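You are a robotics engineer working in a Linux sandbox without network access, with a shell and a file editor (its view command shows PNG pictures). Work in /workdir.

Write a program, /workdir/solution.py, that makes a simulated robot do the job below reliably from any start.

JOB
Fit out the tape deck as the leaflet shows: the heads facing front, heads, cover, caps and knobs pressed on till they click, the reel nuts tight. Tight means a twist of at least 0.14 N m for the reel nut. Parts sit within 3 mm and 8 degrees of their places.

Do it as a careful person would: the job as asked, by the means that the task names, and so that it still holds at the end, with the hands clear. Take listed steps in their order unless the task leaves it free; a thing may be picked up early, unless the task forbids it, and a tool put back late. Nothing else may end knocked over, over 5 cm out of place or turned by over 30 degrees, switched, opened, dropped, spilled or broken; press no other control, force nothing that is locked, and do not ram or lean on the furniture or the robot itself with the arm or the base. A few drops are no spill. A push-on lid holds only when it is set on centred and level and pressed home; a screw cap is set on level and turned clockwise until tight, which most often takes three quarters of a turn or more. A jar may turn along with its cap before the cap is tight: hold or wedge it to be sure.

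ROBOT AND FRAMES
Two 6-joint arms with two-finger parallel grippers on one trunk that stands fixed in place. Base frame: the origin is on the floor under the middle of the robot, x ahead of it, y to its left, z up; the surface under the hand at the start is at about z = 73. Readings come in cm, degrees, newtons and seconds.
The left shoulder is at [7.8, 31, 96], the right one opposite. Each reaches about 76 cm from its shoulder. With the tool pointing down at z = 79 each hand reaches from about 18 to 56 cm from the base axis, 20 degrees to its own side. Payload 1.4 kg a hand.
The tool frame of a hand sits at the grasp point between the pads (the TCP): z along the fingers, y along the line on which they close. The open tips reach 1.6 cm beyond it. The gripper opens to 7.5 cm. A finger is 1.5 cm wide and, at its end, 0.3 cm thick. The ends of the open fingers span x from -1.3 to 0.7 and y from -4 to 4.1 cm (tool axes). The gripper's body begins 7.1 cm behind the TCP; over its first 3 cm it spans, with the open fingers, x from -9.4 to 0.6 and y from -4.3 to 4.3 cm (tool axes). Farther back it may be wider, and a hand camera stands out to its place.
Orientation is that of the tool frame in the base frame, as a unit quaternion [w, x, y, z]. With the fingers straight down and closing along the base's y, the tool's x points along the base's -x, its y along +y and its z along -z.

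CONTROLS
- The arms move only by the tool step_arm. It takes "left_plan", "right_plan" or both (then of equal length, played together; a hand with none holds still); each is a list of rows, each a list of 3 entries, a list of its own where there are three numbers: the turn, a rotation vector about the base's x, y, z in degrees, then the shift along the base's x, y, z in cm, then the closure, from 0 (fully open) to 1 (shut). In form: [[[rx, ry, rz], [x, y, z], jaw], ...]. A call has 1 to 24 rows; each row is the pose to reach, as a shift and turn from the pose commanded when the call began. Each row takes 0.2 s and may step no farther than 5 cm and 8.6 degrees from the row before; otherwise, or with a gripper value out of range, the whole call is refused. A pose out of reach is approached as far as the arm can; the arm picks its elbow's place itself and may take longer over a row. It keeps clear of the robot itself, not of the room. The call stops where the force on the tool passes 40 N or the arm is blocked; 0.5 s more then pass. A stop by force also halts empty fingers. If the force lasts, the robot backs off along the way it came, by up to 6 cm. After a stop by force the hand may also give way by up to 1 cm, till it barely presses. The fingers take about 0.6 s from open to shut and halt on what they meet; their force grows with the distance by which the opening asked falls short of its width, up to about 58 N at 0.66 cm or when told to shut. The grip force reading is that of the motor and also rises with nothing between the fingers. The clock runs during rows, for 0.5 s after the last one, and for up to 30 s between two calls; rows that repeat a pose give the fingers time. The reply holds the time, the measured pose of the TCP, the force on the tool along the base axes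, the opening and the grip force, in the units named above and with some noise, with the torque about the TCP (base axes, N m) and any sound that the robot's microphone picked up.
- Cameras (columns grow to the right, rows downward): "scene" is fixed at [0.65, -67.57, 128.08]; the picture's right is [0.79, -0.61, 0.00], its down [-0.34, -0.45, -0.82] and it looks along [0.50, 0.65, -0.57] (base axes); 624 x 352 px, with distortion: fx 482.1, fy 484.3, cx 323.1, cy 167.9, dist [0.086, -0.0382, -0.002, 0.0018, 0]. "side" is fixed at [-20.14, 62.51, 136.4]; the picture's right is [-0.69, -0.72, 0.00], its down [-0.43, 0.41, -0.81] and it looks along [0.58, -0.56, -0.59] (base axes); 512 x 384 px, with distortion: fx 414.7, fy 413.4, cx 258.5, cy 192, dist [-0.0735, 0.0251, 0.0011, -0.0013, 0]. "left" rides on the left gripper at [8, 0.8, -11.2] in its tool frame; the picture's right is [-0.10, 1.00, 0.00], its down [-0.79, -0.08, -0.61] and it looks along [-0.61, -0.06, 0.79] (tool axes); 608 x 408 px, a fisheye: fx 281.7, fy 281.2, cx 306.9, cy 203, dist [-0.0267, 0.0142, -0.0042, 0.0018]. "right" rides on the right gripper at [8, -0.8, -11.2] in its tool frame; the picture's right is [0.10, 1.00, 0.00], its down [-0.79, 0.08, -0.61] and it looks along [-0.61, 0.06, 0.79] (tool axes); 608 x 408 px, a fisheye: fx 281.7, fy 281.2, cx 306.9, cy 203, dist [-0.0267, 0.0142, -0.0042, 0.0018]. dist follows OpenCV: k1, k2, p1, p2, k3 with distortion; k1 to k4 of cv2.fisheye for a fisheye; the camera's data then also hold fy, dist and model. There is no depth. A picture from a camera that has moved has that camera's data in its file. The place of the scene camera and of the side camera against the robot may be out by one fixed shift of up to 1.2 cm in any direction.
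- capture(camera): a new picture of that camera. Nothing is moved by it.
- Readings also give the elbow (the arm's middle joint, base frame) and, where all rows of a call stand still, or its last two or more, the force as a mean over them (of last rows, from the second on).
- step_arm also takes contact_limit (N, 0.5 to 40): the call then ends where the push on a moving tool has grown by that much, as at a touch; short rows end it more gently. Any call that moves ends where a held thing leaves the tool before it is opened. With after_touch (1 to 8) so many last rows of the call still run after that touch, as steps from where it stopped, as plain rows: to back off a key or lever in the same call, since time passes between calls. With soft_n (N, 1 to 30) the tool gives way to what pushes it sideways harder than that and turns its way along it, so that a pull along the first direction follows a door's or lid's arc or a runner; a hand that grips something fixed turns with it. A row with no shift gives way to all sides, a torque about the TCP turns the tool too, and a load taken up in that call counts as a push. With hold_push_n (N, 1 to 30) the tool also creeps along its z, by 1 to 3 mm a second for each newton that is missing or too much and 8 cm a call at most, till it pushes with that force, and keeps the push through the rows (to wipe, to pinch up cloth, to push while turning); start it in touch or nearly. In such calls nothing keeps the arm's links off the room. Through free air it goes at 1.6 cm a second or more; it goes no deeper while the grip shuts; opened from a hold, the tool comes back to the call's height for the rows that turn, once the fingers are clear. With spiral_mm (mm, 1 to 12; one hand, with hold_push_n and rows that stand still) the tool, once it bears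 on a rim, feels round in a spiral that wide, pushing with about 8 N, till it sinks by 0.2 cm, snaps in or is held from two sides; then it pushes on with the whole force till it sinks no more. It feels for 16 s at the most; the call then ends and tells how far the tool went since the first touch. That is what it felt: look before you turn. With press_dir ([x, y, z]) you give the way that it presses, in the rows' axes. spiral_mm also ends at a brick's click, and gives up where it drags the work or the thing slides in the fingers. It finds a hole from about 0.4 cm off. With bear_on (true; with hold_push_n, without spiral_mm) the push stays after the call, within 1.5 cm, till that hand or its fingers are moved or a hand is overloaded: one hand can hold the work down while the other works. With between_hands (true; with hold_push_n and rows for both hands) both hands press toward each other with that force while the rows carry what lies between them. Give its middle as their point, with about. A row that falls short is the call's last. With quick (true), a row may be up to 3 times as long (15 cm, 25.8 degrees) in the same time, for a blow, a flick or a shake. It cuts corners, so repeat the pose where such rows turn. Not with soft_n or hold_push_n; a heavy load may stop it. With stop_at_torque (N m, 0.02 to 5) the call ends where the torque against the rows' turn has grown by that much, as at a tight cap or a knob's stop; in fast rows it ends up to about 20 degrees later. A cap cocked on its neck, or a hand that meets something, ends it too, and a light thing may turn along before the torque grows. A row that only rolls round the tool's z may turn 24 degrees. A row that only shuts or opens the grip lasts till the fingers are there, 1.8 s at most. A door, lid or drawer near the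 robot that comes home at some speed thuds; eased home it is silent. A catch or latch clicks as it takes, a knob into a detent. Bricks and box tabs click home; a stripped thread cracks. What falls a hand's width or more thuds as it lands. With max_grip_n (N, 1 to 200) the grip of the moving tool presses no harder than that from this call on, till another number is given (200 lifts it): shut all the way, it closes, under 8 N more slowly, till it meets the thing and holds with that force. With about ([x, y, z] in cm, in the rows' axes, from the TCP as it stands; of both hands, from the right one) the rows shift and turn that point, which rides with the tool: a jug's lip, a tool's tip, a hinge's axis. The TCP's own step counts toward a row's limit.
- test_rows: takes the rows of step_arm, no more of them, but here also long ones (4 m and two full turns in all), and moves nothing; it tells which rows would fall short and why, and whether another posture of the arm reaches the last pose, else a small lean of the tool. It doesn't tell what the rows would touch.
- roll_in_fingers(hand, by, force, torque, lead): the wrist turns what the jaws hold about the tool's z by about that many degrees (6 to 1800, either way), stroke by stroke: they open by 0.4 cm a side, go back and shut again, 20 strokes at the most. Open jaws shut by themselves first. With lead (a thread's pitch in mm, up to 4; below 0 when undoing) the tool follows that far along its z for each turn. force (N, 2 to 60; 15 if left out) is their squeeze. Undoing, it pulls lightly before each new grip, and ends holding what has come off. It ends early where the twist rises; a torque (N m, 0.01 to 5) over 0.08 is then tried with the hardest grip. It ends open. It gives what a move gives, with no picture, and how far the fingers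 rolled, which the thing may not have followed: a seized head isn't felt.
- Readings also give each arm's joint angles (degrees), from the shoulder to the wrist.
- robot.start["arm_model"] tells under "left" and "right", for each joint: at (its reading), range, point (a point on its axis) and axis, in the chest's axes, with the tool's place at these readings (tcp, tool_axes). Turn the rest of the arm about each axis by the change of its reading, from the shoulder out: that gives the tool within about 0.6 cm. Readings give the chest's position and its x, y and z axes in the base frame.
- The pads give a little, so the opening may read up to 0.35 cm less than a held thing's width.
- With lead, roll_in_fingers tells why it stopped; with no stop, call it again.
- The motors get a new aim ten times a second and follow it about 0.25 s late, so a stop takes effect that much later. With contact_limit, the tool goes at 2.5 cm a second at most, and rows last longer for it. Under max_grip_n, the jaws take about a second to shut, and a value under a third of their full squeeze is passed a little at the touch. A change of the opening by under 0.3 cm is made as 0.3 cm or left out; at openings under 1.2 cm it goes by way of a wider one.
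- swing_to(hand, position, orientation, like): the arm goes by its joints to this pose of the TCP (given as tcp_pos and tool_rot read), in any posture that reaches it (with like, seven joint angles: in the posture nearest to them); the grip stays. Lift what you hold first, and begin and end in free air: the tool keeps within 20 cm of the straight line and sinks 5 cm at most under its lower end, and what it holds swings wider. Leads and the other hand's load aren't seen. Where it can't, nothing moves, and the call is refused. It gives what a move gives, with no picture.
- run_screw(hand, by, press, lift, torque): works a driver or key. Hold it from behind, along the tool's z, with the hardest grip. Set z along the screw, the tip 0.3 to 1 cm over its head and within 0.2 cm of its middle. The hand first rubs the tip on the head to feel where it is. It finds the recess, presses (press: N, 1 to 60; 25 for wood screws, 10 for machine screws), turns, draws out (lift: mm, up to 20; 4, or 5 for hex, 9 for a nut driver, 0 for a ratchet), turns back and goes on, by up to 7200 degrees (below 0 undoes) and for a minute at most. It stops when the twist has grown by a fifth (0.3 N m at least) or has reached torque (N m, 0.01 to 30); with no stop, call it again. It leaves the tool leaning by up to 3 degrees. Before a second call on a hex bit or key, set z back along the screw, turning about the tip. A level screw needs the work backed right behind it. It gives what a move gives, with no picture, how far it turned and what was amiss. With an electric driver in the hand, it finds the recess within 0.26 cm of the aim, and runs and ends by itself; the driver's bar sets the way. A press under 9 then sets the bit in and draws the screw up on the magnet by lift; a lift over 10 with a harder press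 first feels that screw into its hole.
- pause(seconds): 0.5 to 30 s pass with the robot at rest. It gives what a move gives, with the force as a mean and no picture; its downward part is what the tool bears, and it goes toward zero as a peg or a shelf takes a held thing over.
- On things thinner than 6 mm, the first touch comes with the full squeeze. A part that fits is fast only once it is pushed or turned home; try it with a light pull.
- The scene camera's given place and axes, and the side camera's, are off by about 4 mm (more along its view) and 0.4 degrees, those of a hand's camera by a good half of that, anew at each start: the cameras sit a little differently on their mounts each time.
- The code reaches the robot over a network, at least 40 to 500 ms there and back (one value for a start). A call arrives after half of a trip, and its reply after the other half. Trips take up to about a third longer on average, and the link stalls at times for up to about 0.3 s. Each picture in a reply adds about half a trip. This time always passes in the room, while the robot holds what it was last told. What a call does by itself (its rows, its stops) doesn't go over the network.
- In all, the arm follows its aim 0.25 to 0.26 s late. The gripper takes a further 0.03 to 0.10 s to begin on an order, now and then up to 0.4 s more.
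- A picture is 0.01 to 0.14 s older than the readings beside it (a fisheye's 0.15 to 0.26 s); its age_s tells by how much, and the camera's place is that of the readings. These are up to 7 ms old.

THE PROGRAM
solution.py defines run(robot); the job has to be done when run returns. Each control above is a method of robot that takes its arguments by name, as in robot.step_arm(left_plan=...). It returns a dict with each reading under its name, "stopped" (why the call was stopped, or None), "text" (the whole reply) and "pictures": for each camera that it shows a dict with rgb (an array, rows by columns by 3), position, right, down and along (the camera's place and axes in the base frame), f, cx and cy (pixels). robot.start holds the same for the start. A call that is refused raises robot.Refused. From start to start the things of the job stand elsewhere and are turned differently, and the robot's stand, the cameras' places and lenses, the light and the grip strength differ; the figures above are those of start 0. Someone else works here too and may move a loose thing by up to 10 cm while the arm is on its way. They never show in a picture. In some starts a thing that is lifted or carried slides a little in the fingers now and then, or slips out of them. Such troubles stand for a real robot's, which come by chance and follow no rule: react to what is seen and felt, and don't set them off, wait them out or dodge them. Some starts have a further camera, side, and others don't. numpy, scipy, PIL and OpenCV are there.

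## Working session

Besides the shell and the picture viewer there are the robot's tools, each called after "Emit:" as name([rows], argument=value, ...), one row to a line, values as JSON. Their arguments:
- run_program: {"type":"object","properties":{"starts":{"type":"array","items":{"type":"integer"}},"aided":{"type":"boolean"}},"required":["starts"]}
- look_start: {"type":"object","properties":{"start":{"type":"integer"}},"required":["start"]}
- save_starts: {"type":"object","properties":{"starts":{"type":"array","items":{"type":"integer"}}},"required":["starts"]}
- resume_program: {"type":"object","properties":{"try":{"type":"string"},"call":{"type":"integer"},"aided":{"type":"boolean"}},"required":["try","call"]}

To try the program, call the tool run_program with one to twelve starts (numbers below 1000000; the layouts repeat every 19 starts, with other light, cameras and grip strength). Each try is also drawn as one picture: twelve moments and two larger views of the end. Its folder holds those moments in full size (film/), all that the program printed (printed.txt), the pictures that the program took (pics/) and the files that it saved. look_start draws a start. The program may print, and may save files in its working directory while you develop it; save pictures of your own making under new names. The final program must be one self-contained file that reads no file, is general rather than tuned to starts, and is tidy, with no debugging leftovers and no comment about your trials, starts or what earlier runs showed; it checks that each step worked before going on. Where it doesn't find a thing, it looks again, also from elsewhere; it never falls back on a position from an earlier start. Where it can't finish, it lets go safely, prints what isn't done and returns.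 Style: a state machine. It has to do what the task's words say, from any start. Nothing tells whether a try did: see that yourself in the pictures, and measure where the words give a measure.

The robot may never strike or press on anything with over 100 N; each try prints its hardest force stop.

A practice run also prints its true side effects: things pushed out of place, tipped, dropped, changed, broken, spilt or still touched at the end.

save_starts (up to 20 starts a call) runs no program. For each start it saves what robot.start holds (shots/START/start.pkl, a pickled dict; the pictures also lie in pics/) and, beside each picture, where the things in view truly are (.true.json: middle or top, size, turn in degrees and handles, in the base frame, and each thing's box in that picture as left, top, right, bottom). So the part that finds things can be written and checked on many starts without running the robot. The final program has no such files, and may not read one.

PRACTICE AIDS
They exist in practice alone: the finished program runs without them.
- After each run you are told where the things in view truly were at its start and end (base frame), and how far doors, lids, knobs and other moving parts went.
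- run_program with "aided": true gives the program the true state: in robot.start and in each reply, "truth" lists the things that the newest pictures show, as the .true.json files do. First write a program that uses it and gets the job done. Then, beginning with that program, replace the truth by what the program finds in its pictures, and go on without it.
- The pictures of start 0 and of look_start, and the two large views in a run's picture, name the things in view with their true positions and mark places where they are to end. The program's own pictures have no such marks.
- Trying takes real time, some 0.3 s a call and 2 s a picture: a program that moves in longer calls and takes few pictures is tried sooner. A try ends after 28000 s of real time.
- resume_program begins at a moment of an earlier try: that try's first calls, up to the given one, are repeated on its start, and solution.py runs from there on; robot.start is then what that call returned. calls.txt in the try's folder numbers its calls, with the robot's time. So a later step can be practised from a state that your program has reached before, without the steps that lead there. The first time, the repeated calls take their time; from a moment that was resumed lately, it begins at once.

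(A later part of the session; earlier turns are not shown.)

View /workdir/v/a.png

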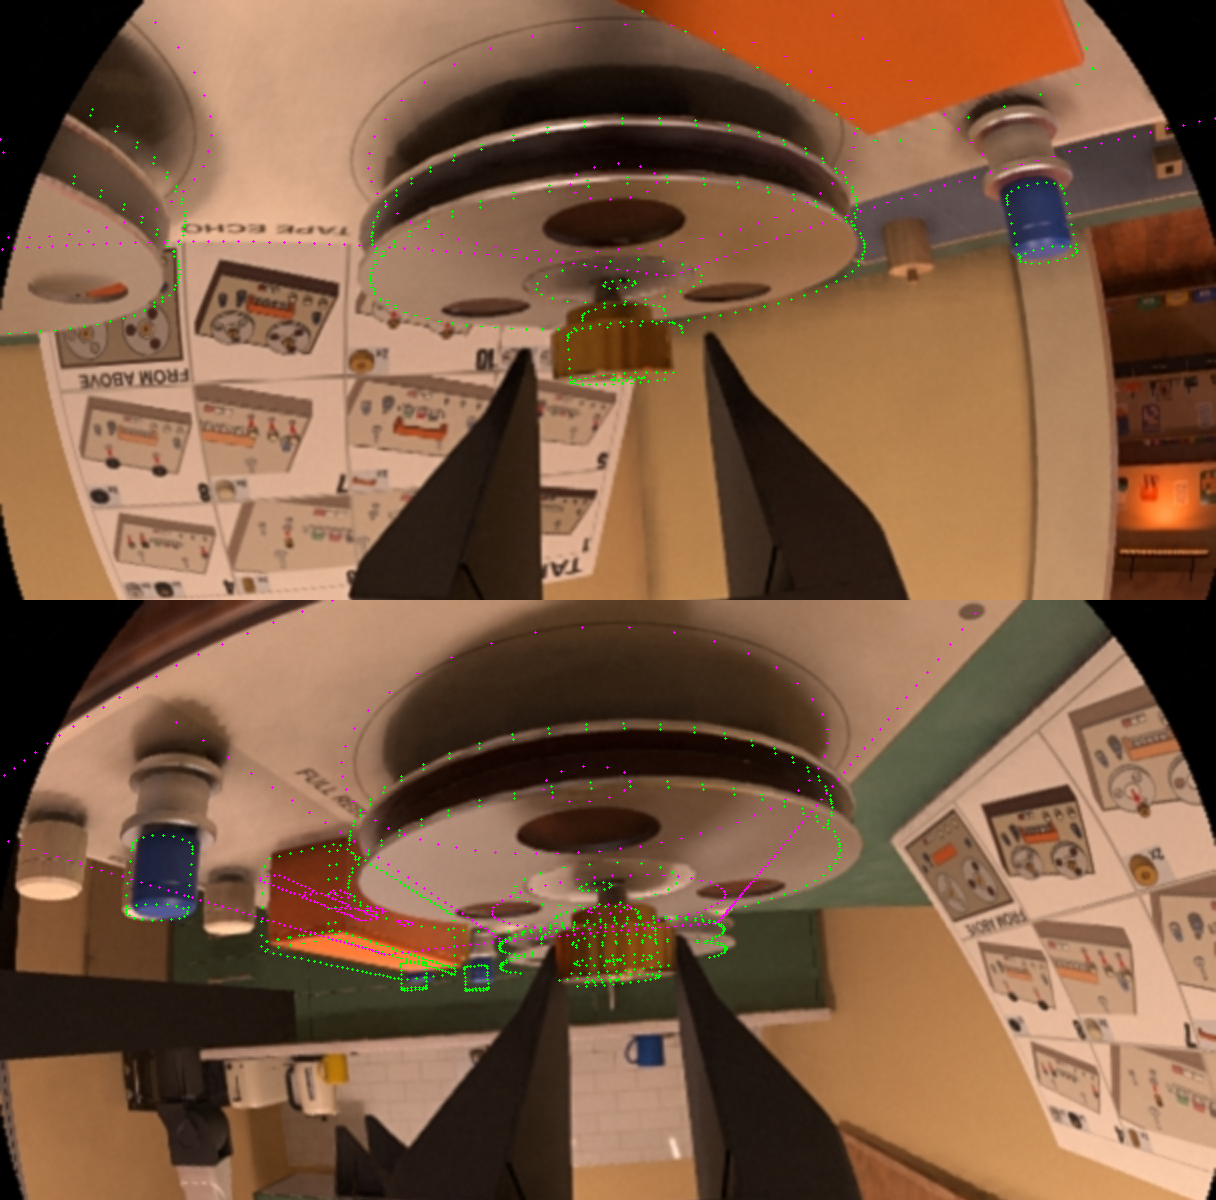

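```bash
cd /workdir; ls; ls dev src; wc -l src/*; cat src/j_job.py
```

```text
dev
pics
runs
shots
solution.py
src
start0
v
dev:
__pycache__
att.py
ba0.pkl
ba0.py
ba1.pkl
ba1.py
ba2.pkl
ba2.py
base.py
blind.py
build.py
calls.py
col.py
crop.py
dbg.py
dbg2.py
dbg3.py
dims.py
dims2.py
dims3.py
dims4.py
dv.py
ed.py
f1.py
f10.py
f11.py
f2.py
f3.py
f4.py
f5.py
f6.py
f7.py
f8.py
f9.py
fake.py
fing.py
fing2.py
fing3.py
fing4.py
fing5.py
found0.pkl
found1.pkl
found10.pkl
found11.pkl
found12.pkl
found13.pkl
found14.pkl
found15.pkl
found16.pkl
found17.pkl
found18.pkl
found2.pkl
found3.pkl
found4.pkl
found5.pkl
found6.pkl
found7.pkl
found8.pkl
found9.pkl
fric.py
fric2.py
fric3.py
fviews.pkl
g1.py
g2.py
g3.py
g4.py
g5.py
g6.py
g7.py
g8.py
geo.py
hd.sh
held.py
j3.py
km.py
km2.pkl
km2.py
km3.py
l2.py
layouts.py
lg.sh
lib.py
lint.py
mont.py
old_xp_solution.py
pics.py
prof.py
reelik.py
room.py
room2.py
room3.py
room4.py
runner.py
show.py
stiff.py
stiff2.py
surveys.pkl
sw.py
sw2.py
t1.py
t_cover.py
t_cover2.py
t_find.py
t_heads.py
t_orient.py
t_parts.py
t_plan.py
t_tables.py
views0.pkl
vis0.py
xp.py
z1.py
zoom.py
zoom2.py

src:
a_geometry.py
b_shapes.py
c_kinematics.py
d_pictures.py
e_scene.py
f_calibration.py
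g_arm.py
h_finding.py
i_planning.py
j_job.py
    98 src/a_geometry.py
   104 src/b_shapes.py
    72 src/c_kinematics.py
   214 src/d_pictures.py
   203 src/e_scene.py
   257 src/f_calibration.py
   190 src/g_arm.py
   259 src/h_finding.py
   425 src/i_planning.py
   723 src/j_job.py
  2545 total


# ---------------------------------------------------------------------------------------------- the job

CLUTTER = Thing('clutter', Shape(blocks=[(*TABLE_X, *TABLE_Y, 0, 4.5)], step=50), np.eye(4))
SURVEY_PLACES = [(8, -17), (26, -11), (42, -11), (41, 5), (25, 6)]  # for the right half of the table
BEARING_POSES = [((37, 14, 103), -15, 5), ((50, 10, 100), -20, 15), ((31, 20, 100), -25, 5), ((44, 4, 102), -30, 10)]  # for the left arm
THREAD_START, PITCH = 0.78, 0.125  # of a reel nut, above its seat
TIGHTENING = [(20, 0.25), (30, 0.35)]  # grip (N) and torque (N m) to run a nut down, and to make sure of it
NUT_OPENING, STROKE_STEP = 4.4, 7.9  # cm; degrees from row to row
STEEP, FLAT = 22, 69  # degrees from the vertical; a steeper view doesn't tell a height, a flatter one not a distance
MOST_ASKEW = 14  # degrees by which a part may turn in the fingers before it is taken anew
LEAN, SWEEP_FORCE = (7.5, 3.5, 0), 7  # degrees about x and y, and N, with which a head feels for its slot
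MOST_STATES, MOST_SECONDS, MOST_SETBACKS, MOST_ATTEMPTS = 600, 2700, 9, 10


class Trouble(Exception):
    """A step went wrong."""


class Slipped(Trouble):
    """The part has left the fingers."""


class Hopeless(Trouble):
    """There is no use in trying again."""


class State(enum.Enum):
    """Each state is a method of Job, which returns the next."""
    ORIENT = 'orient'
    FIND = 'find'
    CHOOSE = 'choose'
    PLAN = 'plan'
    DRAG = 'drag'
    PICK = 'pick'
    PUT_DOWN = 'put_down'
    ENTER = 'enter'
    PRESS = 'press'
    RELEASE = 'release'
    CHECK = 'check'
    PUSH_HOME = 'push_home'
    TIGHTEN = 'tighten'
    RECOVER = 'recover'
    FINISH = 'finish'


def slant_of(arm, tool, place):
    """How far from the vertical the hand's own camera would look at a place."""
    return angle_between(apply(tool, arm.calibration.mount[:3, 3]) - place, EZ)


class Job:
    def __init__(self, robot):
        self.robot, self.bench = robot, Bench()
        self.bench.arms = [Arm(robot, side, self.bench) for side in ('left', 'right')]
        self.steps, self.seated = leaflet(), []
        self.hints, self.searches, self.full_reel = [], 0, None
        self.seat = self.part = self.leg = self.pull = self.watcher = self.trouble = None
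        self.grip = None  # the pose of the held part in the tool's frame
        self.shunned, self.setbacks, self.tries, self.tight = [], 0, 0, False
        self.attempts, self.dipped = 0, []  # with the part that is held
        self.state = State.ORIENT

    def run(self):
        for _ in range(MOST_STATES):
            note('==', self.state.name, self.seat and self.seat.name, 't', max(a.reply['time'] for a in self.bench.arms))  # dev
            if self.state is State.FINISH or max(arm.reply['time'] for arm in self.bench.arms) > MOST_SECONDS:
                break
            try:
                self.state = getattr(self, self.state.value)()
            except (Trouble, self.robot.Refused) as trouble:
                note('!! TROUBLE', repr(trouble))  # dev
                self.trouble, self.state = trouble, State.RECOVER
                self.setbacks += 1
                if self.setbacks > MOST_SETBACKS or isinstance(trouble, Hopeless):
                    break
        self.finish()

    # ------------------------------------------------------------------------------------------ moving and looking

    @property
    def arm(self):
        return self.leg.arm

    def loose(self, kind):
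        return [p for p in self.bench.parts if p.kind is kind and p not in self.seated]

    def others(self):
        return [t for t in self.bench.things if t is not self.part]

    def held(self):
        return [] if self.grip is None else [Thing(self.part.name, self.part.shape, self.arm.tool @ self.grip)]

    def travel(self, arm, tool):
        """Takes an arm to a pose through free air, with the other one parked unless it holds the part."""
        for other in self.bench.arms:
            if other is not arm and not (self.grip is not None and other is self.arm):
                self.park(other)
        self.swing(arm, tool)

    def swing(self, arm, tool):
        loaded = self.grip is not None and arm is self.arm
        if not loaded and arm.opening > (1 - arm.closure) * FULL_OPENING + 1:
            arm.play([np.zeros(6)])
        for _ in range(3):
            way = way_to(arm, tool, Thing('load', self.part.shape, self.grip) if loaded else None)
            if way is None:
                raise Trouble(f'the {arm.side} arm has no clear way')
            arm.parked = False
            arrived = arm.swing(way)
            note('   swing', arm.side, len(way), arrived, arm.reply['stopped'], apply(arm.tool, TIP) - apply(tool, TIP))  # dev
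            if loaded:
                self.feel_grip()
            if arrived or arm.miss(tool, TIP) < 1.5:
                return
            if not arm.stretched:
                break
        raise Trouble(f'the {arm.side} arm was stopped on its way')

    def park(self, arm):
        if not arm.parked:
            self.swing(arm, arm.calibration.base() @ pose((27, 38 * arm.hand_side, 97), hand_axes(0, 0)))
            arm.parked = True
        if arm is self.watcher:
            self.watcher = None

    def shift(self, arm, way, **options):
        tool = arm.tool
        return arm.move(*[pose(step) @ tool for step in way], **options)

    def view_of(self, place, distance, unlike=(), slant=20):
        """A list with a view of a place by the nearer of the arms that can get one; empty if neither can."""
        for arm in sorted(self.bench.arms, key=lambda a: length(a.foot - place) + 8 * a.parked):
            tool = viewpoint(arm, place, distance, [view.eye for view in unlike], slant=slant)
            if tool is not None:
                arm.set_opening(FULL_OPENING)
                self.travel(arm, tool)
                return [arm.look()]
        return []

    def two_views(self, place, distance):
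        views = self.view_of(place, distance)
        return views + self.view_of(place, distance, views)

    def feel_grip(self):
        if self.arm.opening < 0.9 * self.leg.grasp.width - 0.45:
            raise Slipped(f'the {self.part.name} slipped out of the fingers')

    def lose(self, part, place):
        """Forgets where a part is, and notes where to look for it first."""
        stand = stand_under(part)
        self.bench.parts = [t for t in self.bench.parts if t is not part and not (stand and t.shape is stand.shape and overlap(t, stand) > 0.3)]
        self.hints.append(np.r_[np.clip(place[:2], (-44, -15), (44, 14)), floor_heights(place, self.bench.deck) + 1])

    # ------------------------------------------------------------------------------------------ finding

    def orient(self):
        """Each arm finds the deck, and so itself."""
        for arm in self.bench.arms:
            arm.calibration.restart(np.eye(4))
            arm.move(pose((27, 38 * arm.hand_side, 97), hand_axes(0, 0)))
            arm.parked = True
        for arm in self.bench.arms:
            for place, direction, tilt in BEARING_POSES:
                arm.calibration.restart(np.eye(4))
                arm.move(pose(np.multiply(place, (1, arm.hand_side, 1)), hand_axes(direction * arm.hand_side, tilt)))
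                if arm.find_bearings():
                    break
            else:
                print('The tape deck was not found.')
                return State.FINISH
            arm.look()
            if arm is self.bench.arms[0]:
                arm.move(arm.calibration.base() @ pose((27, 38 * arm.hand_side, 97), hand_axes(0, 0)))
            else:
                arm.parked = False
        return State.FIND

    def missing(self):
        return [kind for kind in KINDS if kind is not HOLDERS and lacking(kind, self.bench.parts) > 0]

    def find(self):
        """Looks for the parts that aren't known: where they were lost, then all over the table, then again from elsewhere."""
        self.bench.unseen, views, self.searches = [CLUTTER], [], self.searches + 1
        while self.hints:
            views += self.two_views(self.hints.pop(), 25)
        self.identify(views)
        for again in range(2):
            for side in (1, -1):
                if self.missing():
                    places = [np.array([side * x, y, 1.0]) for x, y in SURVEY_PLACES] + [np.array([side * 8, 0, 6.0])] * bool(self.leg)
                    views += [v for place in places for v in self.view_of(place, 24, views if again else ())]
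                    self.identify(views if self.leg or side < 0 else [])
        self.bench.unseen = []
        return State.CHOOSE

    def identify(self, views):
        """Finds the missing parts in some views, with a closer look at those that don't show plainly."""
        if not views:
            return
        known = self.bench.things
        survey = Survey([view for view in views if view.trusted], known)
        doubtful = [part for kinds in LOOK_ALIKES for part in survey.find(kinds)]
        note('   found', [(p.name, p.centre, p.sight, round(angle_between(p.pose[:3, 2], EZ))) for p in survey.things if p not in self.bench.things and p.sight])  # dev
        note('   doubtful', [(p.name, p.centre, p.sight, round(angle_between(p.pose[:3, 2], EZ))) for p in doubtful])  # dev
        self.bench.parts, self.bench.unseen, unsure = survey.things[1:], [], []
        for part in surest(doubtful):
            outdone = sum(p.kind is part.kind and p.sight > part.sight + 0.12 for p in unsure) >= lacking(part.kind, self.bench.parts)
            if part.kind is not HOLDERS and not outdone and not clashes(part, self.bench.things) and sum(p.kind is part.kind for p in unsure) < 3:
                close = self.two_views(part.centre, 17)
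                views += close
                alike = next(kinds for kinds in LOOK_ALIKES if part.kind in kinds)
                part = surest(fit_at(kind, part.centre, close, self.bench.things) for kind in alike)[0]
                note('   closer', part.name, part.sight, part.centre, angle_between(part.pose[:3, 2], EZ))  # dev
                unsure += [] if self.admit(part, part.kind.plain) else [part]
        for part in surest(unsure):
            self.admit(part, (0.72 if self.searches < 2 else 0.6) * part.kind.plain)
        for head in [p for p in self.bench.parts if p.kind in HEADS and not self.leg and not stand_under(p)]:
            around = apply(pose((*head.centre[:2], 0.5)), circle(3.0, 0, 1.5)[:, :3])
            holder = surest(fit_at(HOLDERS, place, views, self.bench.things) for place in around if not head.centre[2] > PLATE_Z)
            note('   holder', [(h.centre, h.sight) for h in holder[:1]])  # dev
            self.bench.parts += [h for h in holder[:1] if h.sight > 0.65 and not clashes(h, [t for t in self.bench.parts if t is not head])]
        for cover in [p for p in self.loose(COVERS) if p not in known and p.pose[2, 2] > 0.9]:
            self.face(cover, views)
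        if len(self.loose(REELS)) == 2 and self.full_reel not in self.bench.parts:
            note('   tape', [(r.centre, tape_on(r, views)) for r in self.loose(REELS)])  # dev
            self.full_reel = max(self.loose(REELS), key=lambda reel: tape_on(reel, views))

    def face(self, cover, views):
        """Makes sure which side of the cover is the open one, if need be with more views of it."""
        things, more = [t for t in self.bench.things if t is not cover], []
        for _ in range(3):
            if abs(wall_seen(cover, views + more, things)) < 0.6:
                more += self.view_of(cover.centre, 22, more, 40)
        note('   wall', wall_seen(cover, views + more, things), len(more))  # dev
        if wall_seen(cover, views + more, things) < 0:
            cover.pose = cover.pose @ pose(0 * EZ, turn(EZ, 180))

    def admit(self, part, least_sight):
        """Takes a part as known if it shows well enough and there is room for it."""
        admitted = part.sight > least_sight and lacking(part.kind, self.bench.parts) > 0 and not clashes(part, self.bench.things)
        self.bench.parts += filter(None, (part, stand_under(part))) if admitted else []
        return admitted

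    def choose(self):
        """Takes the next seat in the leaflet's order, and the part for it."""
        open_seats = next(filter(None, ([seat for seat in step if not seat.done] for step in self.steps)), None)
        if not open_seats:
            return State.FINISH
        # A head that has fallen over needs the hand to lie low beside its slot, so it goes in before its neighbours.
        seat = min(open_seats, key=lambda s: not (s.kind in HEADS and any(p.pose[2, 2] < 0.9 for p in self.loose(s.kind))))
        if seat is not self.seat:
            self.seat, self.shunned, self.setbacks, self.tries, self.tight = seat, [], 0, 0, False
        seats, parts = [s for s in open_seats if s.kind is seat.kind], self.loose(seat.kind)
        if len(parts) < len(seats):
            self.count_try(2, 'was not found')
            return State.FIND
        order = min(itertools.permutations(parts), key=lambda o: sum(length(p.centre - s.pose(self.bench)[:3, 3]) ** 2 for p, s in zip(o, seats)))
        self.part = self.full_reel if len(seats) == 2 and self.full_reel in parts else order[seats.index(seat)]
        return State.PLAN

    def plan(self):
        goal = self.seat.site(self.bench)
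        self.pull = pull_for(self.bench, self.part, goal) if self.part.kind is REEL_TABLES and self.tries < 2 else None
        if self.pull is not None:
< truncated lines 416-617 >
...ntry), seat.pose(self.bench)[:3, 3])
        among_posts = slant > FLAT + 8
        hover = self.goal(seat.entry + (3.0 if among_posts else 1.1))
        if self.attempts:
            arm.move(self.goal(seat.entry + 1.0), hover, pace=0.5, steady=True)
        else:
            self.travel(arm, hover)
        self.attempts, arm.sounds = self.attempts + 1, ''
        if self.attempts > MOST_ATTEMPTS:
            self.shunned.append(self.leg.end.tool)
            raise Trouble(f'the {self.part.name} would not go into its place')
        self.fit_grip(arm.look(self.held()), 0.04, 0.08, 1.0)
        if self.askew() and self.part.kind is not REELS:
            raise Trouble(f'the {self.part.name} has turned in the fingers')
        if self.attempts == (1 if slant > FLAT else 4):
            self.post_watcher()
        if among_posts:
            arm.move(self.goal(seat.entry + 1.1))
        if self.watcher:
            self.sight_held()
        around = 0.11 * (self.attempts > 4) * turn(EZ, 140 * self.attempts) @ EX
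        entered = self.sweep(around) if self.part.shape is HEAD else self.peck(around)
        self.feel_grip()
        if not entered and self.part.shape is not HEAD:
            self.sight_held(resting=True)
        return State.PRESS if entered else State.ENTER

    def peck(self, offset):
        """Lowers the part onto its post, rubbing it round a little if it stays on top, and tells whether it went on."""
        arm, entry = self.arm, self.seat.entry
        holes = apply(self.grip, [self.nose + x * EX for x in ((-6, 6) if self.part.kind is COVERS else (0,))])
        arm.move(self.goal(entry + 0.7, offset), pace=0.4)
        for height in (0.4, 0.3, 0.25, 0.25):
            if not arm.move(self.goal(entry + height, offset)):
                return False
            note('   hover', self.over_seat(), np.degrees(difference(arm.tool, self.goal(0))[3:]))  # dev
            if length((apply(arm.tool, holes) - apply(self.goal(0, offset), holes))[:, :2]).max() < 0.07:
                break
        arm.move(self.goal(entry - 0.8, offset), pace=0.15)
        note('   peck', self.over_seat(), entry, arm.felt('ft_force'), arm.sounds)  # dev
        if self.over_seat()[2] > entry - 0.4:
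            rub = [self.goal(entry - 0.5, offset + (0.18 + 0.012 * k) * turn(EZ, 45 * k) @ EX) for k in range(20)]
            arm.move(*rub, self.goal(entry - 0.8, offset), self.goal(entry - 0.8, offset), steady=True)
            note('   rubbed', self.over_seat(), entry, arm.felt('ft_force'), arm.sounds)  # dev
        return self.over_seat()[2] < entry - 0.4 and length(self.over_seat()[:2]) < 0.5

    def dip(self):
        """The corner of a head's blade that the hand can best hold lowest, as a way in the deck's axes, and the lean for that."""
        arm, things, rated = self.arm, obstacles(self.arm), []
        for x, y, share in itertools.product((-1, 1), (-1, 1), (1.0, 0.75, 0.5)):
            lean = share * np.array([-y, x, 0]) * LEAN
            tools = np.array([self.goal(self.seat.entry, (x * far, y * far, 0), lean) for far in (-0.35, 0.35)])
            gap = min(clearance(arm_balls(arm, q, arm.opening), things) for q in arm.calibration.joints(tools)[0])
            cost = min(strain(arm, tools).max(), 9) + min(tightness(gap), 9 - 9 * gap) + 4 * (1 - share) + self.dipped.count((x, y))
            rated.append((cost, (x, y), lean))
        note('   dip', *min(rated, key=first))  # dev
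        _, way, lean = min(rated, key=first)
        self.dipped.append(way)
        return np.array([*way, 0]), lean

    def sweep(self, offset):
        """Draws a corner of a head's blade across its slot and along it, rights the head, and tells whether the slot has caught it."""
        arm, entry = self.arm, self.seat.entry
        (way, lean), place = self.dip(), np.array([-0.45, -0.35, 0])
        start = self.goal(entry + 0.4, offset + way * place, lean)
        arm.move(start, pace=0.5)
        arm.settle(start, 0.12, 2, apply(self.grip, self.nose))
        note('   start', self.over_seat())  # dev
        landing = [self.pressing(self.goal(entry, offset + way * place, lean), SWEEP_FORCE)]
        for axis in (1, 0):
            for beyond in (0.8, 1.15, 1.5):  # friction holds the hand back by an unknown way
                place[axis] = beyond
                aim = self.pressing(self.goal(entry, offset + way * place, lean), SWEEP_FORCE)
                free, landing = arm.move(*landing, aim, pace=0.07, steady=not landing), []
                note('   swept', axis, beyond, way * (self.over_seat() - offset), self.over_seat()[2], arm.felt('ft_force'), arm.reply['stopped'])  # dev
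                come = (way * (self.over_seat() - offset))[axis]
                if not free or come > 0.6:
                    return False
                if come > -0.13:
                    break
            place[axis] -= 0.1
        righted = self.pressing(self.goal(entry, offset + 0.4 * way), SWEEP_FORCE)
        arm.move(righted, self.pressing(self.goal(entry - 0.3, offset), 9), pace=0.2, steady=True)
        note('   righted', self.over_seat(), np.degrees(difference(arm.tool, self.goal(0))[3:]), arm.felt('ft_force'), arm.sounds)  # dev
        return 'snap' in arm.sounds or length((self.over_seat() - offset)[:2]) < 0.35 and self.over_seat()[2] < entry - 0.18

    def pressing(self, tool, force):
        return self.arm.pressing(tool, apply(tool @ self.grip, self.nose), -force * EZ)

    def press(self):
        """Lowers the part to its seat and, if it is one that clicks, presses till it does."""
        arm, seat = self.arm, self.seat
        lowest = THREAD_START - 0.25 if seat.kind is NUTS else self.leg.end.pose[2, 3] - seat.pose(self.bench)[2, 3] if seat.kind is REELS else -0.05
        if 'snap' not in arm.sounds and self.part.shape is not HEAD:
            arm.move(self.goal(lowest), pace=0.25, steady=True)
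            note('   lowered', self.over_seat(), arm.felt('ft_force'), arm.sounds)  # dev
        for force in (14, 22, 30) if seat.clicks else ():
            if 'snap' not in arm.sounds:
                arm.move(self.pressing(self.goal(0), force), pace=0.15, steady=True)
                note('   press', force, self.over_seat(), np.degrees(difference(arm.tool, self.goal(0))[3:]), arm.felt('ft_force'), arm.sounds, arm.reply['stopped'])  # dev
        if self.part.shape is HEAD and 'snap' not in arm.sounds:
            return State.ENTER
        if seat.clicks and not arm.reply['stopped']:
            arm.move(self.goal(0), pace=0.4, steady=True)
        return State.RELEASE

    def release(self):
        self.let_go(self.leg.end)
        return State.CHECK

    def count_try(self, most, complaint):
        self.tries += 1
        if self.tries > most:
            raise Hopeless(f'the {self.seat.name} {complaint}')

    def height_over_seat(self, most):
        """How high above its seat the part is, or None if it isn't there. If not there or higher than a most, it is looked at twice."""
        part, place, things, views = self.part, self.seat.pose(self.bench)[:3, 3], self.others(), []
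        for again in (False, True):
            from_here = not again and STEEP < slant_of(self.arm, self.arm.tool, place + part.shape.high[2] * EZ) < FLAT
            views += [self.arm.look()] if from_here else self.view_of(place, 18 + part.shape.radius, views, 40)
            seat, shifts = self.seat.pose(self.bench), np.outer(spread(-0.1, self.seat.entry + 0.2, 0.05), EZ)
            at = pose(shifts[np.argmax(support(part.shape, seat, views, things, shifts, 0.7))]) @ seat
            part.pose = refine(part.shape, at, views, freedom_of(np.diag([0.02, 0.02, 0.3]), np.diag([1.5, 1.5, 0.0])), things)
            height, seen = part.pose[2, 3] - seat[2, 3], sight(part.kind, part.pose, views, things) > 0.45 * part.kind.plain
            note('   height', part.pose[:3, 3] - seat[:3, 3], np.degrees(difference(part.pose, seat)[3:]), sight(part.kind, part.pose, views, things))  # dev
            if seen and height < most:
                break
        return height if seen else None

    def check(self):
        """Sees whether the part has stayed in its place and is all the way down."""
        seat = self.seat
        running = seat.kind is NUTS and not self.tight
        height = self.height_over_seat(THREAD_START + 0.2 if running else 0.19)
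        if height is None or height > seat.entry - 0.15:
            self.lose(self.part, seat.pose(self.bench)[:3, 3])
            raise Trouble(f'the {self.part.name} has not stayed in its place')
        if running or height > 0.19 or seat.clicks and 'snap' not in self.arm.sounds:
            return State.TIGHTEN if seat.kind is NUTS else State.PUSH_HOME
        return self.accept()

    def accept(self):
        self.part.pose, self.seat.done = self.seat.pose(self.bench), True
        self.seated.append(self.part)
        return State.CHOOSE

    def hover_over(self, arm, point, pull=0 * EX):
        """Brings the shut fingers over a point of the part's top, and returns the tool's pose that touches it."""
        tool = touch_pose(arm, self.part, point, pull)
        if tool is None:
            raise Trouble(f'the top of the {self.part.name} is out of reach')
        arm.open_to(0, max_grip_n=10)
        self.travel(arm, pose(RISE * EZ) @ tool)
        return tool

    def push_home(self):
        """Pushes with the shut fingers on a part that is in its place but not all the way down."""
        arm, part = self.arm, self.part
        self.count_try(4, 'would not go all the way down')
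        beside_post = 0 if self.seat.clicks else min(0.75 * part.shape.high[0], 1.2)
        point = part.pose[:3, 3] + part.shape.high[2] * EZ + beside_post * unit((arm.foot - part.centre) * (1, 1, 0))
        tool, travel = self.hover_over(arm, point), part.pose[2, 3] - self.seat.pose(self.bench)[2, 3]
        arm.look()
        arm.move(pose(0.4 * EZ) @ tool, pace=0.4)
        arm.move(pose(-travel * EZ) @ tool, arm.pressing(pose(-travel * EZ) @ tool, point, -(18 + 3 * self.tries if self.seat.clicks else 6) * EZ), pace=0.15)
        note('   pushed', apply(arm.tool, LOWEST_CORNERS[0]) - point, arm.felt('ft_force'), arm.sounds)  # dev
        arm.move(pose(RISE * EZ) @ tool, pace=0.4, steady=True)
        arm.open_to(FULL_OPENING)
        return State.CHECK

    # ------------------------------------------------------------------------------------------ the nuts

    def stroke(self):
        """Tool poses along the longest clockwise turn that the hand can make about the nut where it is seated."""
        arm, axis = self.arm, self.seat.pose(self.bench)[:3, 3]
        things, arcs = obstacles(arm, self.part), []
        directions = heading(axis - arm.foot) - STROKE_STEP * np.arange(-20, 21)
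        for tilt in range(0, 51, 10):
            tools = np.array([pose(axis + 1.1 * EZ, hand_axes(d, tilt)) @ pose(-np.array(BITES[tilt > 20][0])) for d in directions])
            costs = np.maximum(strain(arm, tools), strain(arm, pose(2 * EZ) @ tools))
            fine = [cost < 2.0 and clearance(arm_balls(arm, q, NUT_OPENING), things) > 0.2 for cost, q in zip(costs, arm.calibration.joints(tools)[0])]
            arcs += [[tools[k] for k in run] for ok, run in itertools.groupby(range(len(tools)), fine.__getitem__) if ok]
        arc = max(arcs, key=lambda tools: min(len(tools), MOST_ROWS), default=[])
        if len(arc) < 4:
            raise Hopeless(f'the {self.seat.name} cannot be turned')
        return np.array(arc[max(0, (len(arc) - MOST_ROWS) // 2):][:MOST_ROWS])

    def tighten(self):
        """Turns the nut with the fingers, stroke by stroke, for some turns or till it has twice stopped the hand."""
        self.count_try(9, 'would not get tight')
        arm, arc, begin, stops, turned = self.arm, self.stroke(), 0, 0, 0.0
        height = self.part.pose[2, 3] - self.seat.pose(self.bench)[2, 3]

        def at(step):
            return pose(max(0.0, height - PITCH * turned / 360) * EZ) @ arc[step]

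        arm.set_opening(NUT_OPENING)
        self.travel(arm, pose(2 * EZ) @ at(0))
        arm.move(at(0), pace=0.3)
        arm.settle(at(0), 0.15, 2)
        while True:
            steps = range(begin + 1, min(len(arc), begin + 9) if stops else len(arc))
            grip, torque = TIGHTENING[stops]
            arm.set_opening(0)
            arm.move(*map(at, steps), pace=0.55 if stops else 1.06, steady=True, wait=True, max_grip_n=grip, stop_at_torque=torque)
            reached = int(np.argmax(arc[:, :3, 1] @ arm.tool[:3, 1]))
            note('   turned', (reached - begin) * STROKE_STEP, len(steps) * STROKE_STEP, arm.opening, arm.felt('wrist_torque'), arm.felt('ft_force'), apply(arm.tool, TIP) - apply(at(reached), TIP), arm.reply['stopped'], arm.sounds)  # dev
            gripped = 2.4 < arm.opening < 3.2
            stops = stops + 1 if gripped and 'torque' in (arm.reply['stopped'] or '') else 0
            turned += STROKE_STEP * max(reached - begin, 3)
            if stops == 2 or turned > 3.3 * 360 or not gripped:
                break
            begin = max(0, reached - 6) if stops else 0
            arm.set_opening(NUT_OPENING)
            arm.move(*map(at, range(reached, begin - 1, -1)[reached > 0:]), pace=1.06, steady=not arm.reply['stopped'], wait=True)
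        self.tight = stops == 2
        arm.open_to(NUT_OPENING)
        self.shift(arm, [RISE * EZ], pace=0.5)
        return State.CHECK

    # ------------------------------------------------------------------------------------------ setbacks and the end

    def recover(self):
        """Gets the hand clear, puts back what it holds, and starts the seat over."""
        if self.grip is not None:
            self.shift(self.arm, [2 * EZ], pace=0.4)
            if isinstance(self.trouble, Slipped):
                self.lose(self.part, (self.arm.tool @ self.grip)[:3, 3])
                self.grip = None
            else:
                self.attempts = 0
                return State.ENTER if self.part.kind is REELS else self.put_down(self.leg.start)
        for arm in self.bench.arms:
            if not arm.parked:
                self.shift(arm, [2 * EZ], pace=0.5)
        return State.FIND

    def finish(self):
        """Lets go, takes the hands clear and tells what isn't done."""
        actions = [lambda: self.grip is not None and self.put_down(self.leg.start)]
        actions += [functools.partial(self.park, arm) for arm in self.bench.arms if self.bench.deck]
        for action in actions:
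            try:
                action()
            except (Trouble, self.robot.Refused) as trouble:
                self.trouble = trouble
        undone = [seat.name for step in self.steps for seat in step if not seat.done]
        if undone:
            print(f'Not done: {", ".join(undone)}.', f'The last trouble: {self.trouble}.' if self.trouble else '')
        else:
            print('The tape deck is fitted out.')


def run(robot):
    Job(robot).run()
```

```bash
cd /workdir; sed -n 236,445p src/j_job.py
```

```text
        note('   wall', wall_seen(cover, views + more, things), len(more))  # dev
        if wall_seen(cover, views + more, things) < 0:
            cover.pose = cover.pose @ pose(0 * EZ, turn(EZ, 180))

    def admit(self, part, least_sight):
        """Takes a part as known if it shows well enough and there is room for it."""
        admitted = part.sight > least_sight and lacking(part.kind, self.bench.parts) > 0 and not clashes(part, self.bench.things)
        self.bench.parts += filter(None, (part, stand_under(part))) if admitted else []
        return admitted

    def choose(self):
        """Takes the next seat in the leaflet's order, and the part for it."""
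        open_seats = next(filter(None, ([seat for seat in step if not seat.done] for step in self.steps)), None)
        if not open_seats:
            return State.FINISH
        # A head that has fallen over needs the hand to lie low beside its slot, so it goes in before its neighbours.
        seat = min(open_seats, key=lambda s: not (s.kind in HEADS and any(p.pose[2, 2] < 0.9 for p in self.loose(s.kind))))
        if seat is not self.seat:
            self.seat, self.shunned, self.setbacks, self.tries, self.tight = seat, [], 0, 0, False
        seats, parts = [s for s in open_seats if s.kind is seat.kind], self.loose(seat.kind)
        if len(parts) < len(seats):
            self.count_try(2, 'was not found')
            return State.FIND
        order = min(itertools.permutations(parts), key=lambda o: sum(length(p.centre - s.pose(self.bench)[:3, 3]) ** 2 for p, s in zip(o, seats)))
        self.part = self.full_reel if len(seats) == 2 and self.full_reel in parts else order[seats.index(seat)]
        return State.PLAN

    def plan(self):
        goal = self.seat.site(self.bench)
        self.pull = pull_for(self.bench, self.part, goal) if self.part.kind is REEL_TABLES and self.tries < 2 else None
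        if self.pull is not None:
            return State.DRAG
        legs = plan(self.bench, self.part, site_of(self.part), goal, self.shunned)
        if not legs:
            self.lose(self.part, self.part.centre)
            raise Trouble(f'no way was found to take the {self.part.name}')
        self.leg = legs[0]
        return State.PICK

    # ------------------------------------------------------------------------------------------ taking and putting down

    def confirm(self, views):
        """Updates the part's pose from views, and tells whether it and the parts around are still there."""
        at, seen = track(self.part, views, self.others())
        note('   track', at[:3, 3] - self.part.pose[:3, 3], np.degrees(difference(at, self.part.pose)[3:]), seen)  # dev
        gone = [p for p in self.bench.parts if p.kind not in (None, HOLDERS) and p not in self.seated and p is not self.part
                and self.searches < 8 and views and views[0].placed and is_gone(p, views[0], self.bench.things)]
        if seen < 0.5 * self.part.kind.plain:
            gone.append(self.part)
        else:
            self.part.pose = at
        for part in gone:
            note('   GONE', part.name, part.centre)  # dev
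            self.lose(part, part.centre)
        return not gone

    def still_there(self, arm):
        """Like confirm, with a look from where an arm is unless that is too flat."""
        flat = slant_of(arm, arm.tool, self.part.centre) > FLAT
        return self.confirm(self.view_of(self.part.centre, 18 + self.part.shape.radius) if flat else [arm.look()])

    def drag(self):
        """Draws a reel table out from beside a reel, with a corner of the shut fingers in its bore."""
        part, before, self.tries = self.part, self.part.centre, self.tries + 1
        arm = min(self.bench.arms, key=lambda a: length(a.foot - before))
        tool = self.hover_over(arm, apply(part.pose, part.shape.high[2] * EZ), self.pull)
        if not self.confirm([arm.look()]):
            return State.FIND
        tool = pose((part.centre - before) * (1, 1, 0)) @ tool
        arm.move(pose(0.5 * EZ) @ tool, pace=0.4)
        arm.settle(pose(0.5 * EZ) @ tool, 0.12, 2)
        arm.move(pose(-0.6 * EZ) @ tool, pose(self.pull - 0.6 * EZ) @ tool, pace=0.15)
        note('   dragged', self.pull, apply(arm.tool, LOWEST_CORNERS[0]) - apply(tool, LOWEST_CORNERS[0]), arm.felt('ft_force'), arm.sounds)  # dev
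        part.pose = pose((arm.tool - tool)[:3, 3] * (1, 1, 0)) @ part.pose
        self.shift(arm, [RISE * EZ], pace=0.4)
        return State.PLAN if self.still_there(arm) else State.FIND

    def pick(self):
        arm, part, stop, grasp = self.arm, self.part, self.leg.start, self.leg.grasp
        planned, above = part.pose, pose(stop.empty_way[-1]) @ stop.tool
        low = slant_of(arm, above, part.centre) > FLAT or part.kind is REELS
        if low and not self.confirm(self.view_of(part.centre, 20 + part.shape.radius)):
            return State.FIND
        arm.set_opening(stop.opening)
        self.travel(arm, part.pose @ inverse(planned) @ above)
        view = arm.look()
        if not low and not self.confirm([view]):
            return State.FIND
        motion = part.pose @ inverse(planned)
        if length(difference(part.pose, planned) * (1, 1, 1, 3, 3, 3)) > 0.5:
            return State.PLAN
        tool, at = motion @ stop.tool, motion @ stop.pose
        way = [pose(step) @ tool for step in [*stop.empty_way[-2::-1], 0.45 * stop.empty_way[0]]]
        arm.move(*way, pace=0.5)
        arm.settle(way[-1], 0.2, 1)
        arm.move(tool, pace=0.25)
        note('   down', apply(arm.tool, TIP) - apply(tool, TIP), arm.felt('ft_force'), arm.reply['stopped'])  # dev
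        if arm.miss(tool, TIP) < 0.6:
            arm.settle(tool, 0.15, 2)
        if arm.miss(tool, TIP) < 0.4:
            grip = inverse(arm.tool) @ at
            arm.open_to(0, max_grip_n=10 if part.kind is REELS else self.squeeze())
            note('   shut', arm.opening, grasp.width, apply(arm.tool, TIP) - apply(tool, TIP))  # dev
            if -0.25 - 0.08 * grasp.width < arm.opening - grasp.width < (0.6 if part.kind is REELS else 0.2):
                return self.lift(grip)
        self.shunned.append(stop.tool)
        arm.open_to(stop.opening)
        self.shift(arm, stop.empty_way, pace=0.5)
        self.lose(part, part.centre)
        raise Trouble(f'the fingers did not get hold of the {part.name}')

    def squeeze(self):
        return 200 if self.part.shape in (HEAD, REEL) else 40 if self.seat.clicks else 25

    def lift(self, grip):
        """Takes the part up, with its pose in the fingers as they have centred and squared it."""
        arm, part, nominal = self.arm, self.part, inverse(self.leg.grasp.tool)
        grip = moved(grip, spin=rotation_vector(align(grip[:3, :3] @ self.leg.grasp.tool[:3, 1], EY)), about=apply(grip, part.shape.centre))
        self.grip = pose(EY * (apply(nominal, part.shape.centre) - apply(grip, part.shape.centre))) @ grip
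        self.bench.parts.remove(part)
        self.watcher, self.attempts, self.dipped = None, 0, []
        from_below = slant_of(arm, arm.tool, part.centre) > 85
        if part.kind is not REELS and not from_below:
            self.fit_grip(arm.picture(), 0.15, 0.03)
        self.shift(arm, self.leg.start.loaded_way, pace=0.4, max_grip_n=self.squeeze())
        self.feel_grip()
        if part.kind is not REELS and from_below:
            self.fit_grip(arm.picture(), 0.1, 0.3, 0.8)
        return State.ENTER if self.leg.end.site.seat else State.PUT_DOWN

    def fit_grip(self, view, level, upright, slide=0.0):
        """Fits the part's pose in the fingers to the hand's own view, given how far it may be off level, upright and sliding down."""
        shape, own, down = self.part.shape, view.in_hand(), unit(-view.tool[2, :3] * (1, 0, 1))
        ahead, things = cross(EY, down), [Thing(t.name, t.shape, inverse(view.tool) @ t.pose) for t in self.others()]

        def best_shift(grip, level, rise, step):
            shifts = grid(spread(-level, level, step), spread(-rise, slide, step)).reshape(-1, 2) @ (ahead, down)
            scores = support(shape, grip, [own], things, shifts, 0.7) - 0.05 * length(shifts)
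            return scores.max(), grip, shifts[np.argmax(scores)]

        score, grip, shift = best_shift(self.grip, level, upright * (upright > 0.1), 0.05)
        if score < 0.27 and shape is not REEL:
            pitched = [moved(grip, spin=pitch * DEGREE * EY, about=apply(grip, shape.centre)) for pitch in range(-70, 71, 7)]
            score, grip, shift = max((max(1.5 * score + 0.05, 0.3), grip, shift), *[best_shift(at, 0.4, 0.4, 0.1) for at in pitched], key=first)
            note('   pitched', score, np.degrees(difference(grip, self.grip)[4]), shift)  # dev
        leaning = self.leg.start.pose[2, :3].max() < 0.995
        freedom = freedom_of([level * ahead, upright * down, 0.02 * EY], [(3 if leaning else 1) * EY])
        grip = refine(shape, pose(shift) @ grip, [own], freedom, things, expected=pose(shift - (shift @ ahead).clip(-level, level) * ahead) @ grip)
        note('   grip', (grip[:3, 3] - self.grip[:3, 3]) @ np.array([ahead, EY, down]).T, np.degrees(difference(grip, self.grip)[4]), support(shape, grip, [own], things))  # dev
        if support(shape, grip, [own], things)[0] > 0.12:
            self.grip = grip

    def askew(self):
        """Whether the part has turned too far in the fingers."""
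        return angle_between(self.grip[:3, 2], self.leg.grasp.tool[2, :3]) > MOST_ASKEW

    def holding_at(self, at):
        """The tool's pose that has the held part at a pose or, where the hand has to keep the planned axes, at least its nose."""
        tool = at @ inverse(self.grip)
        if self.part.kind is REELS or self.askew() or not np.isfinite(strain(self.arm, tool)[0]):
            axes = (at @ self.leg.grasp.tool)[:3, :3]
            return pose(apply(at, self.nose) - axes @ apply(self.grip, self.nose), axes)
        return tool

    def let_go(self, stop):
        arm = self.arm
        self.part.pose, self.grip, self.watcher = arm.tool @ self.grip, None, None
        self.bench.parts.append(self.part)
        arm.open_to(stop.opening)
        self.shift(arm, stop.empty_way, pace=0.4)

    def put_down(self, stop=None):
        """Sets the part down to take it anew."""
        arm, stop = self.arm, stop or self.leg.end
        self.travel(arm, self.holding_at(pose(stop.loaded_way[-1]) @ stop.pose))
        self.fit_grip(arm.look(self.held()), 0.04, 0.08, 1.0)
        arm.move(self.holding_at(pose(0.3 * stop.loaded_way[0]) @ stop.pose), pace=0.5)
        arm.move(self.holding_at(pose(-0.12 * EZ) @ stop.pose), pace=0.2)
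        self.feel_grip()
        self.let_go(stop)
        self.part.pose = stop.pose
        return State.PLAN if self.still_there(arm) else State.FIND

    # ------------------------------------------------------------------------------------------ fitting

    @property
    def nose(self):
        """The point of the part that goes first onto its post or into its slot."""
        return self.part.shape.low[2] * EZ

    def goal(self, height, offset=(0, 0, 0), lean=(0, 0, 0)):
        """The tool's pose with the part's nose so high over its seat, shifted and leaning (degrees) in the deck's axes."""
        seat = self.seat.pose(self.bench)
        at = pose(apply(seat, self.nose) - self.leg.end.pose[:3, :3] @ self.nose, self.leg.end.pose[:3, :3] if self.part.kind.round else seat[:3, :3])
        return self.holding_at(moved(at, seat[:3, :3] @ offset + height * EZ, seat[:3, :3] @ np.radians(lean), apply(seat, self.nose)))

    def over_seat(self):
        """Where the held part's nose is from its seated place, in the deck's axes."""
        return apply(inverse(self.seat.pose(self.bench)) @ self.arm.tool @ self.grip, self.nose) - self.nose

    def post_watcher(self):
        """Brings the other hand's camera to where it sees the held part from above."""
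        other = next(arm for arm in self.bench.arms if arm is not self.arm)
        place = apply(self.arm.tool @ self.grip, self.part.shape.high[2] * EZ) + 0.1 * EZ
        tool = viewpoint(other, place, 19 + 0.5 * self.part.shape.radius, screens=[Thing('hand', hand_at(self.arm.opening, True), self.arm.tool)])
        if tool is not None:
            other.set_opening(FULL_OPENING)
            self.travel(other, tool)
            self.watcher = other
        note('   watcher', tool is not None)  # dev
```

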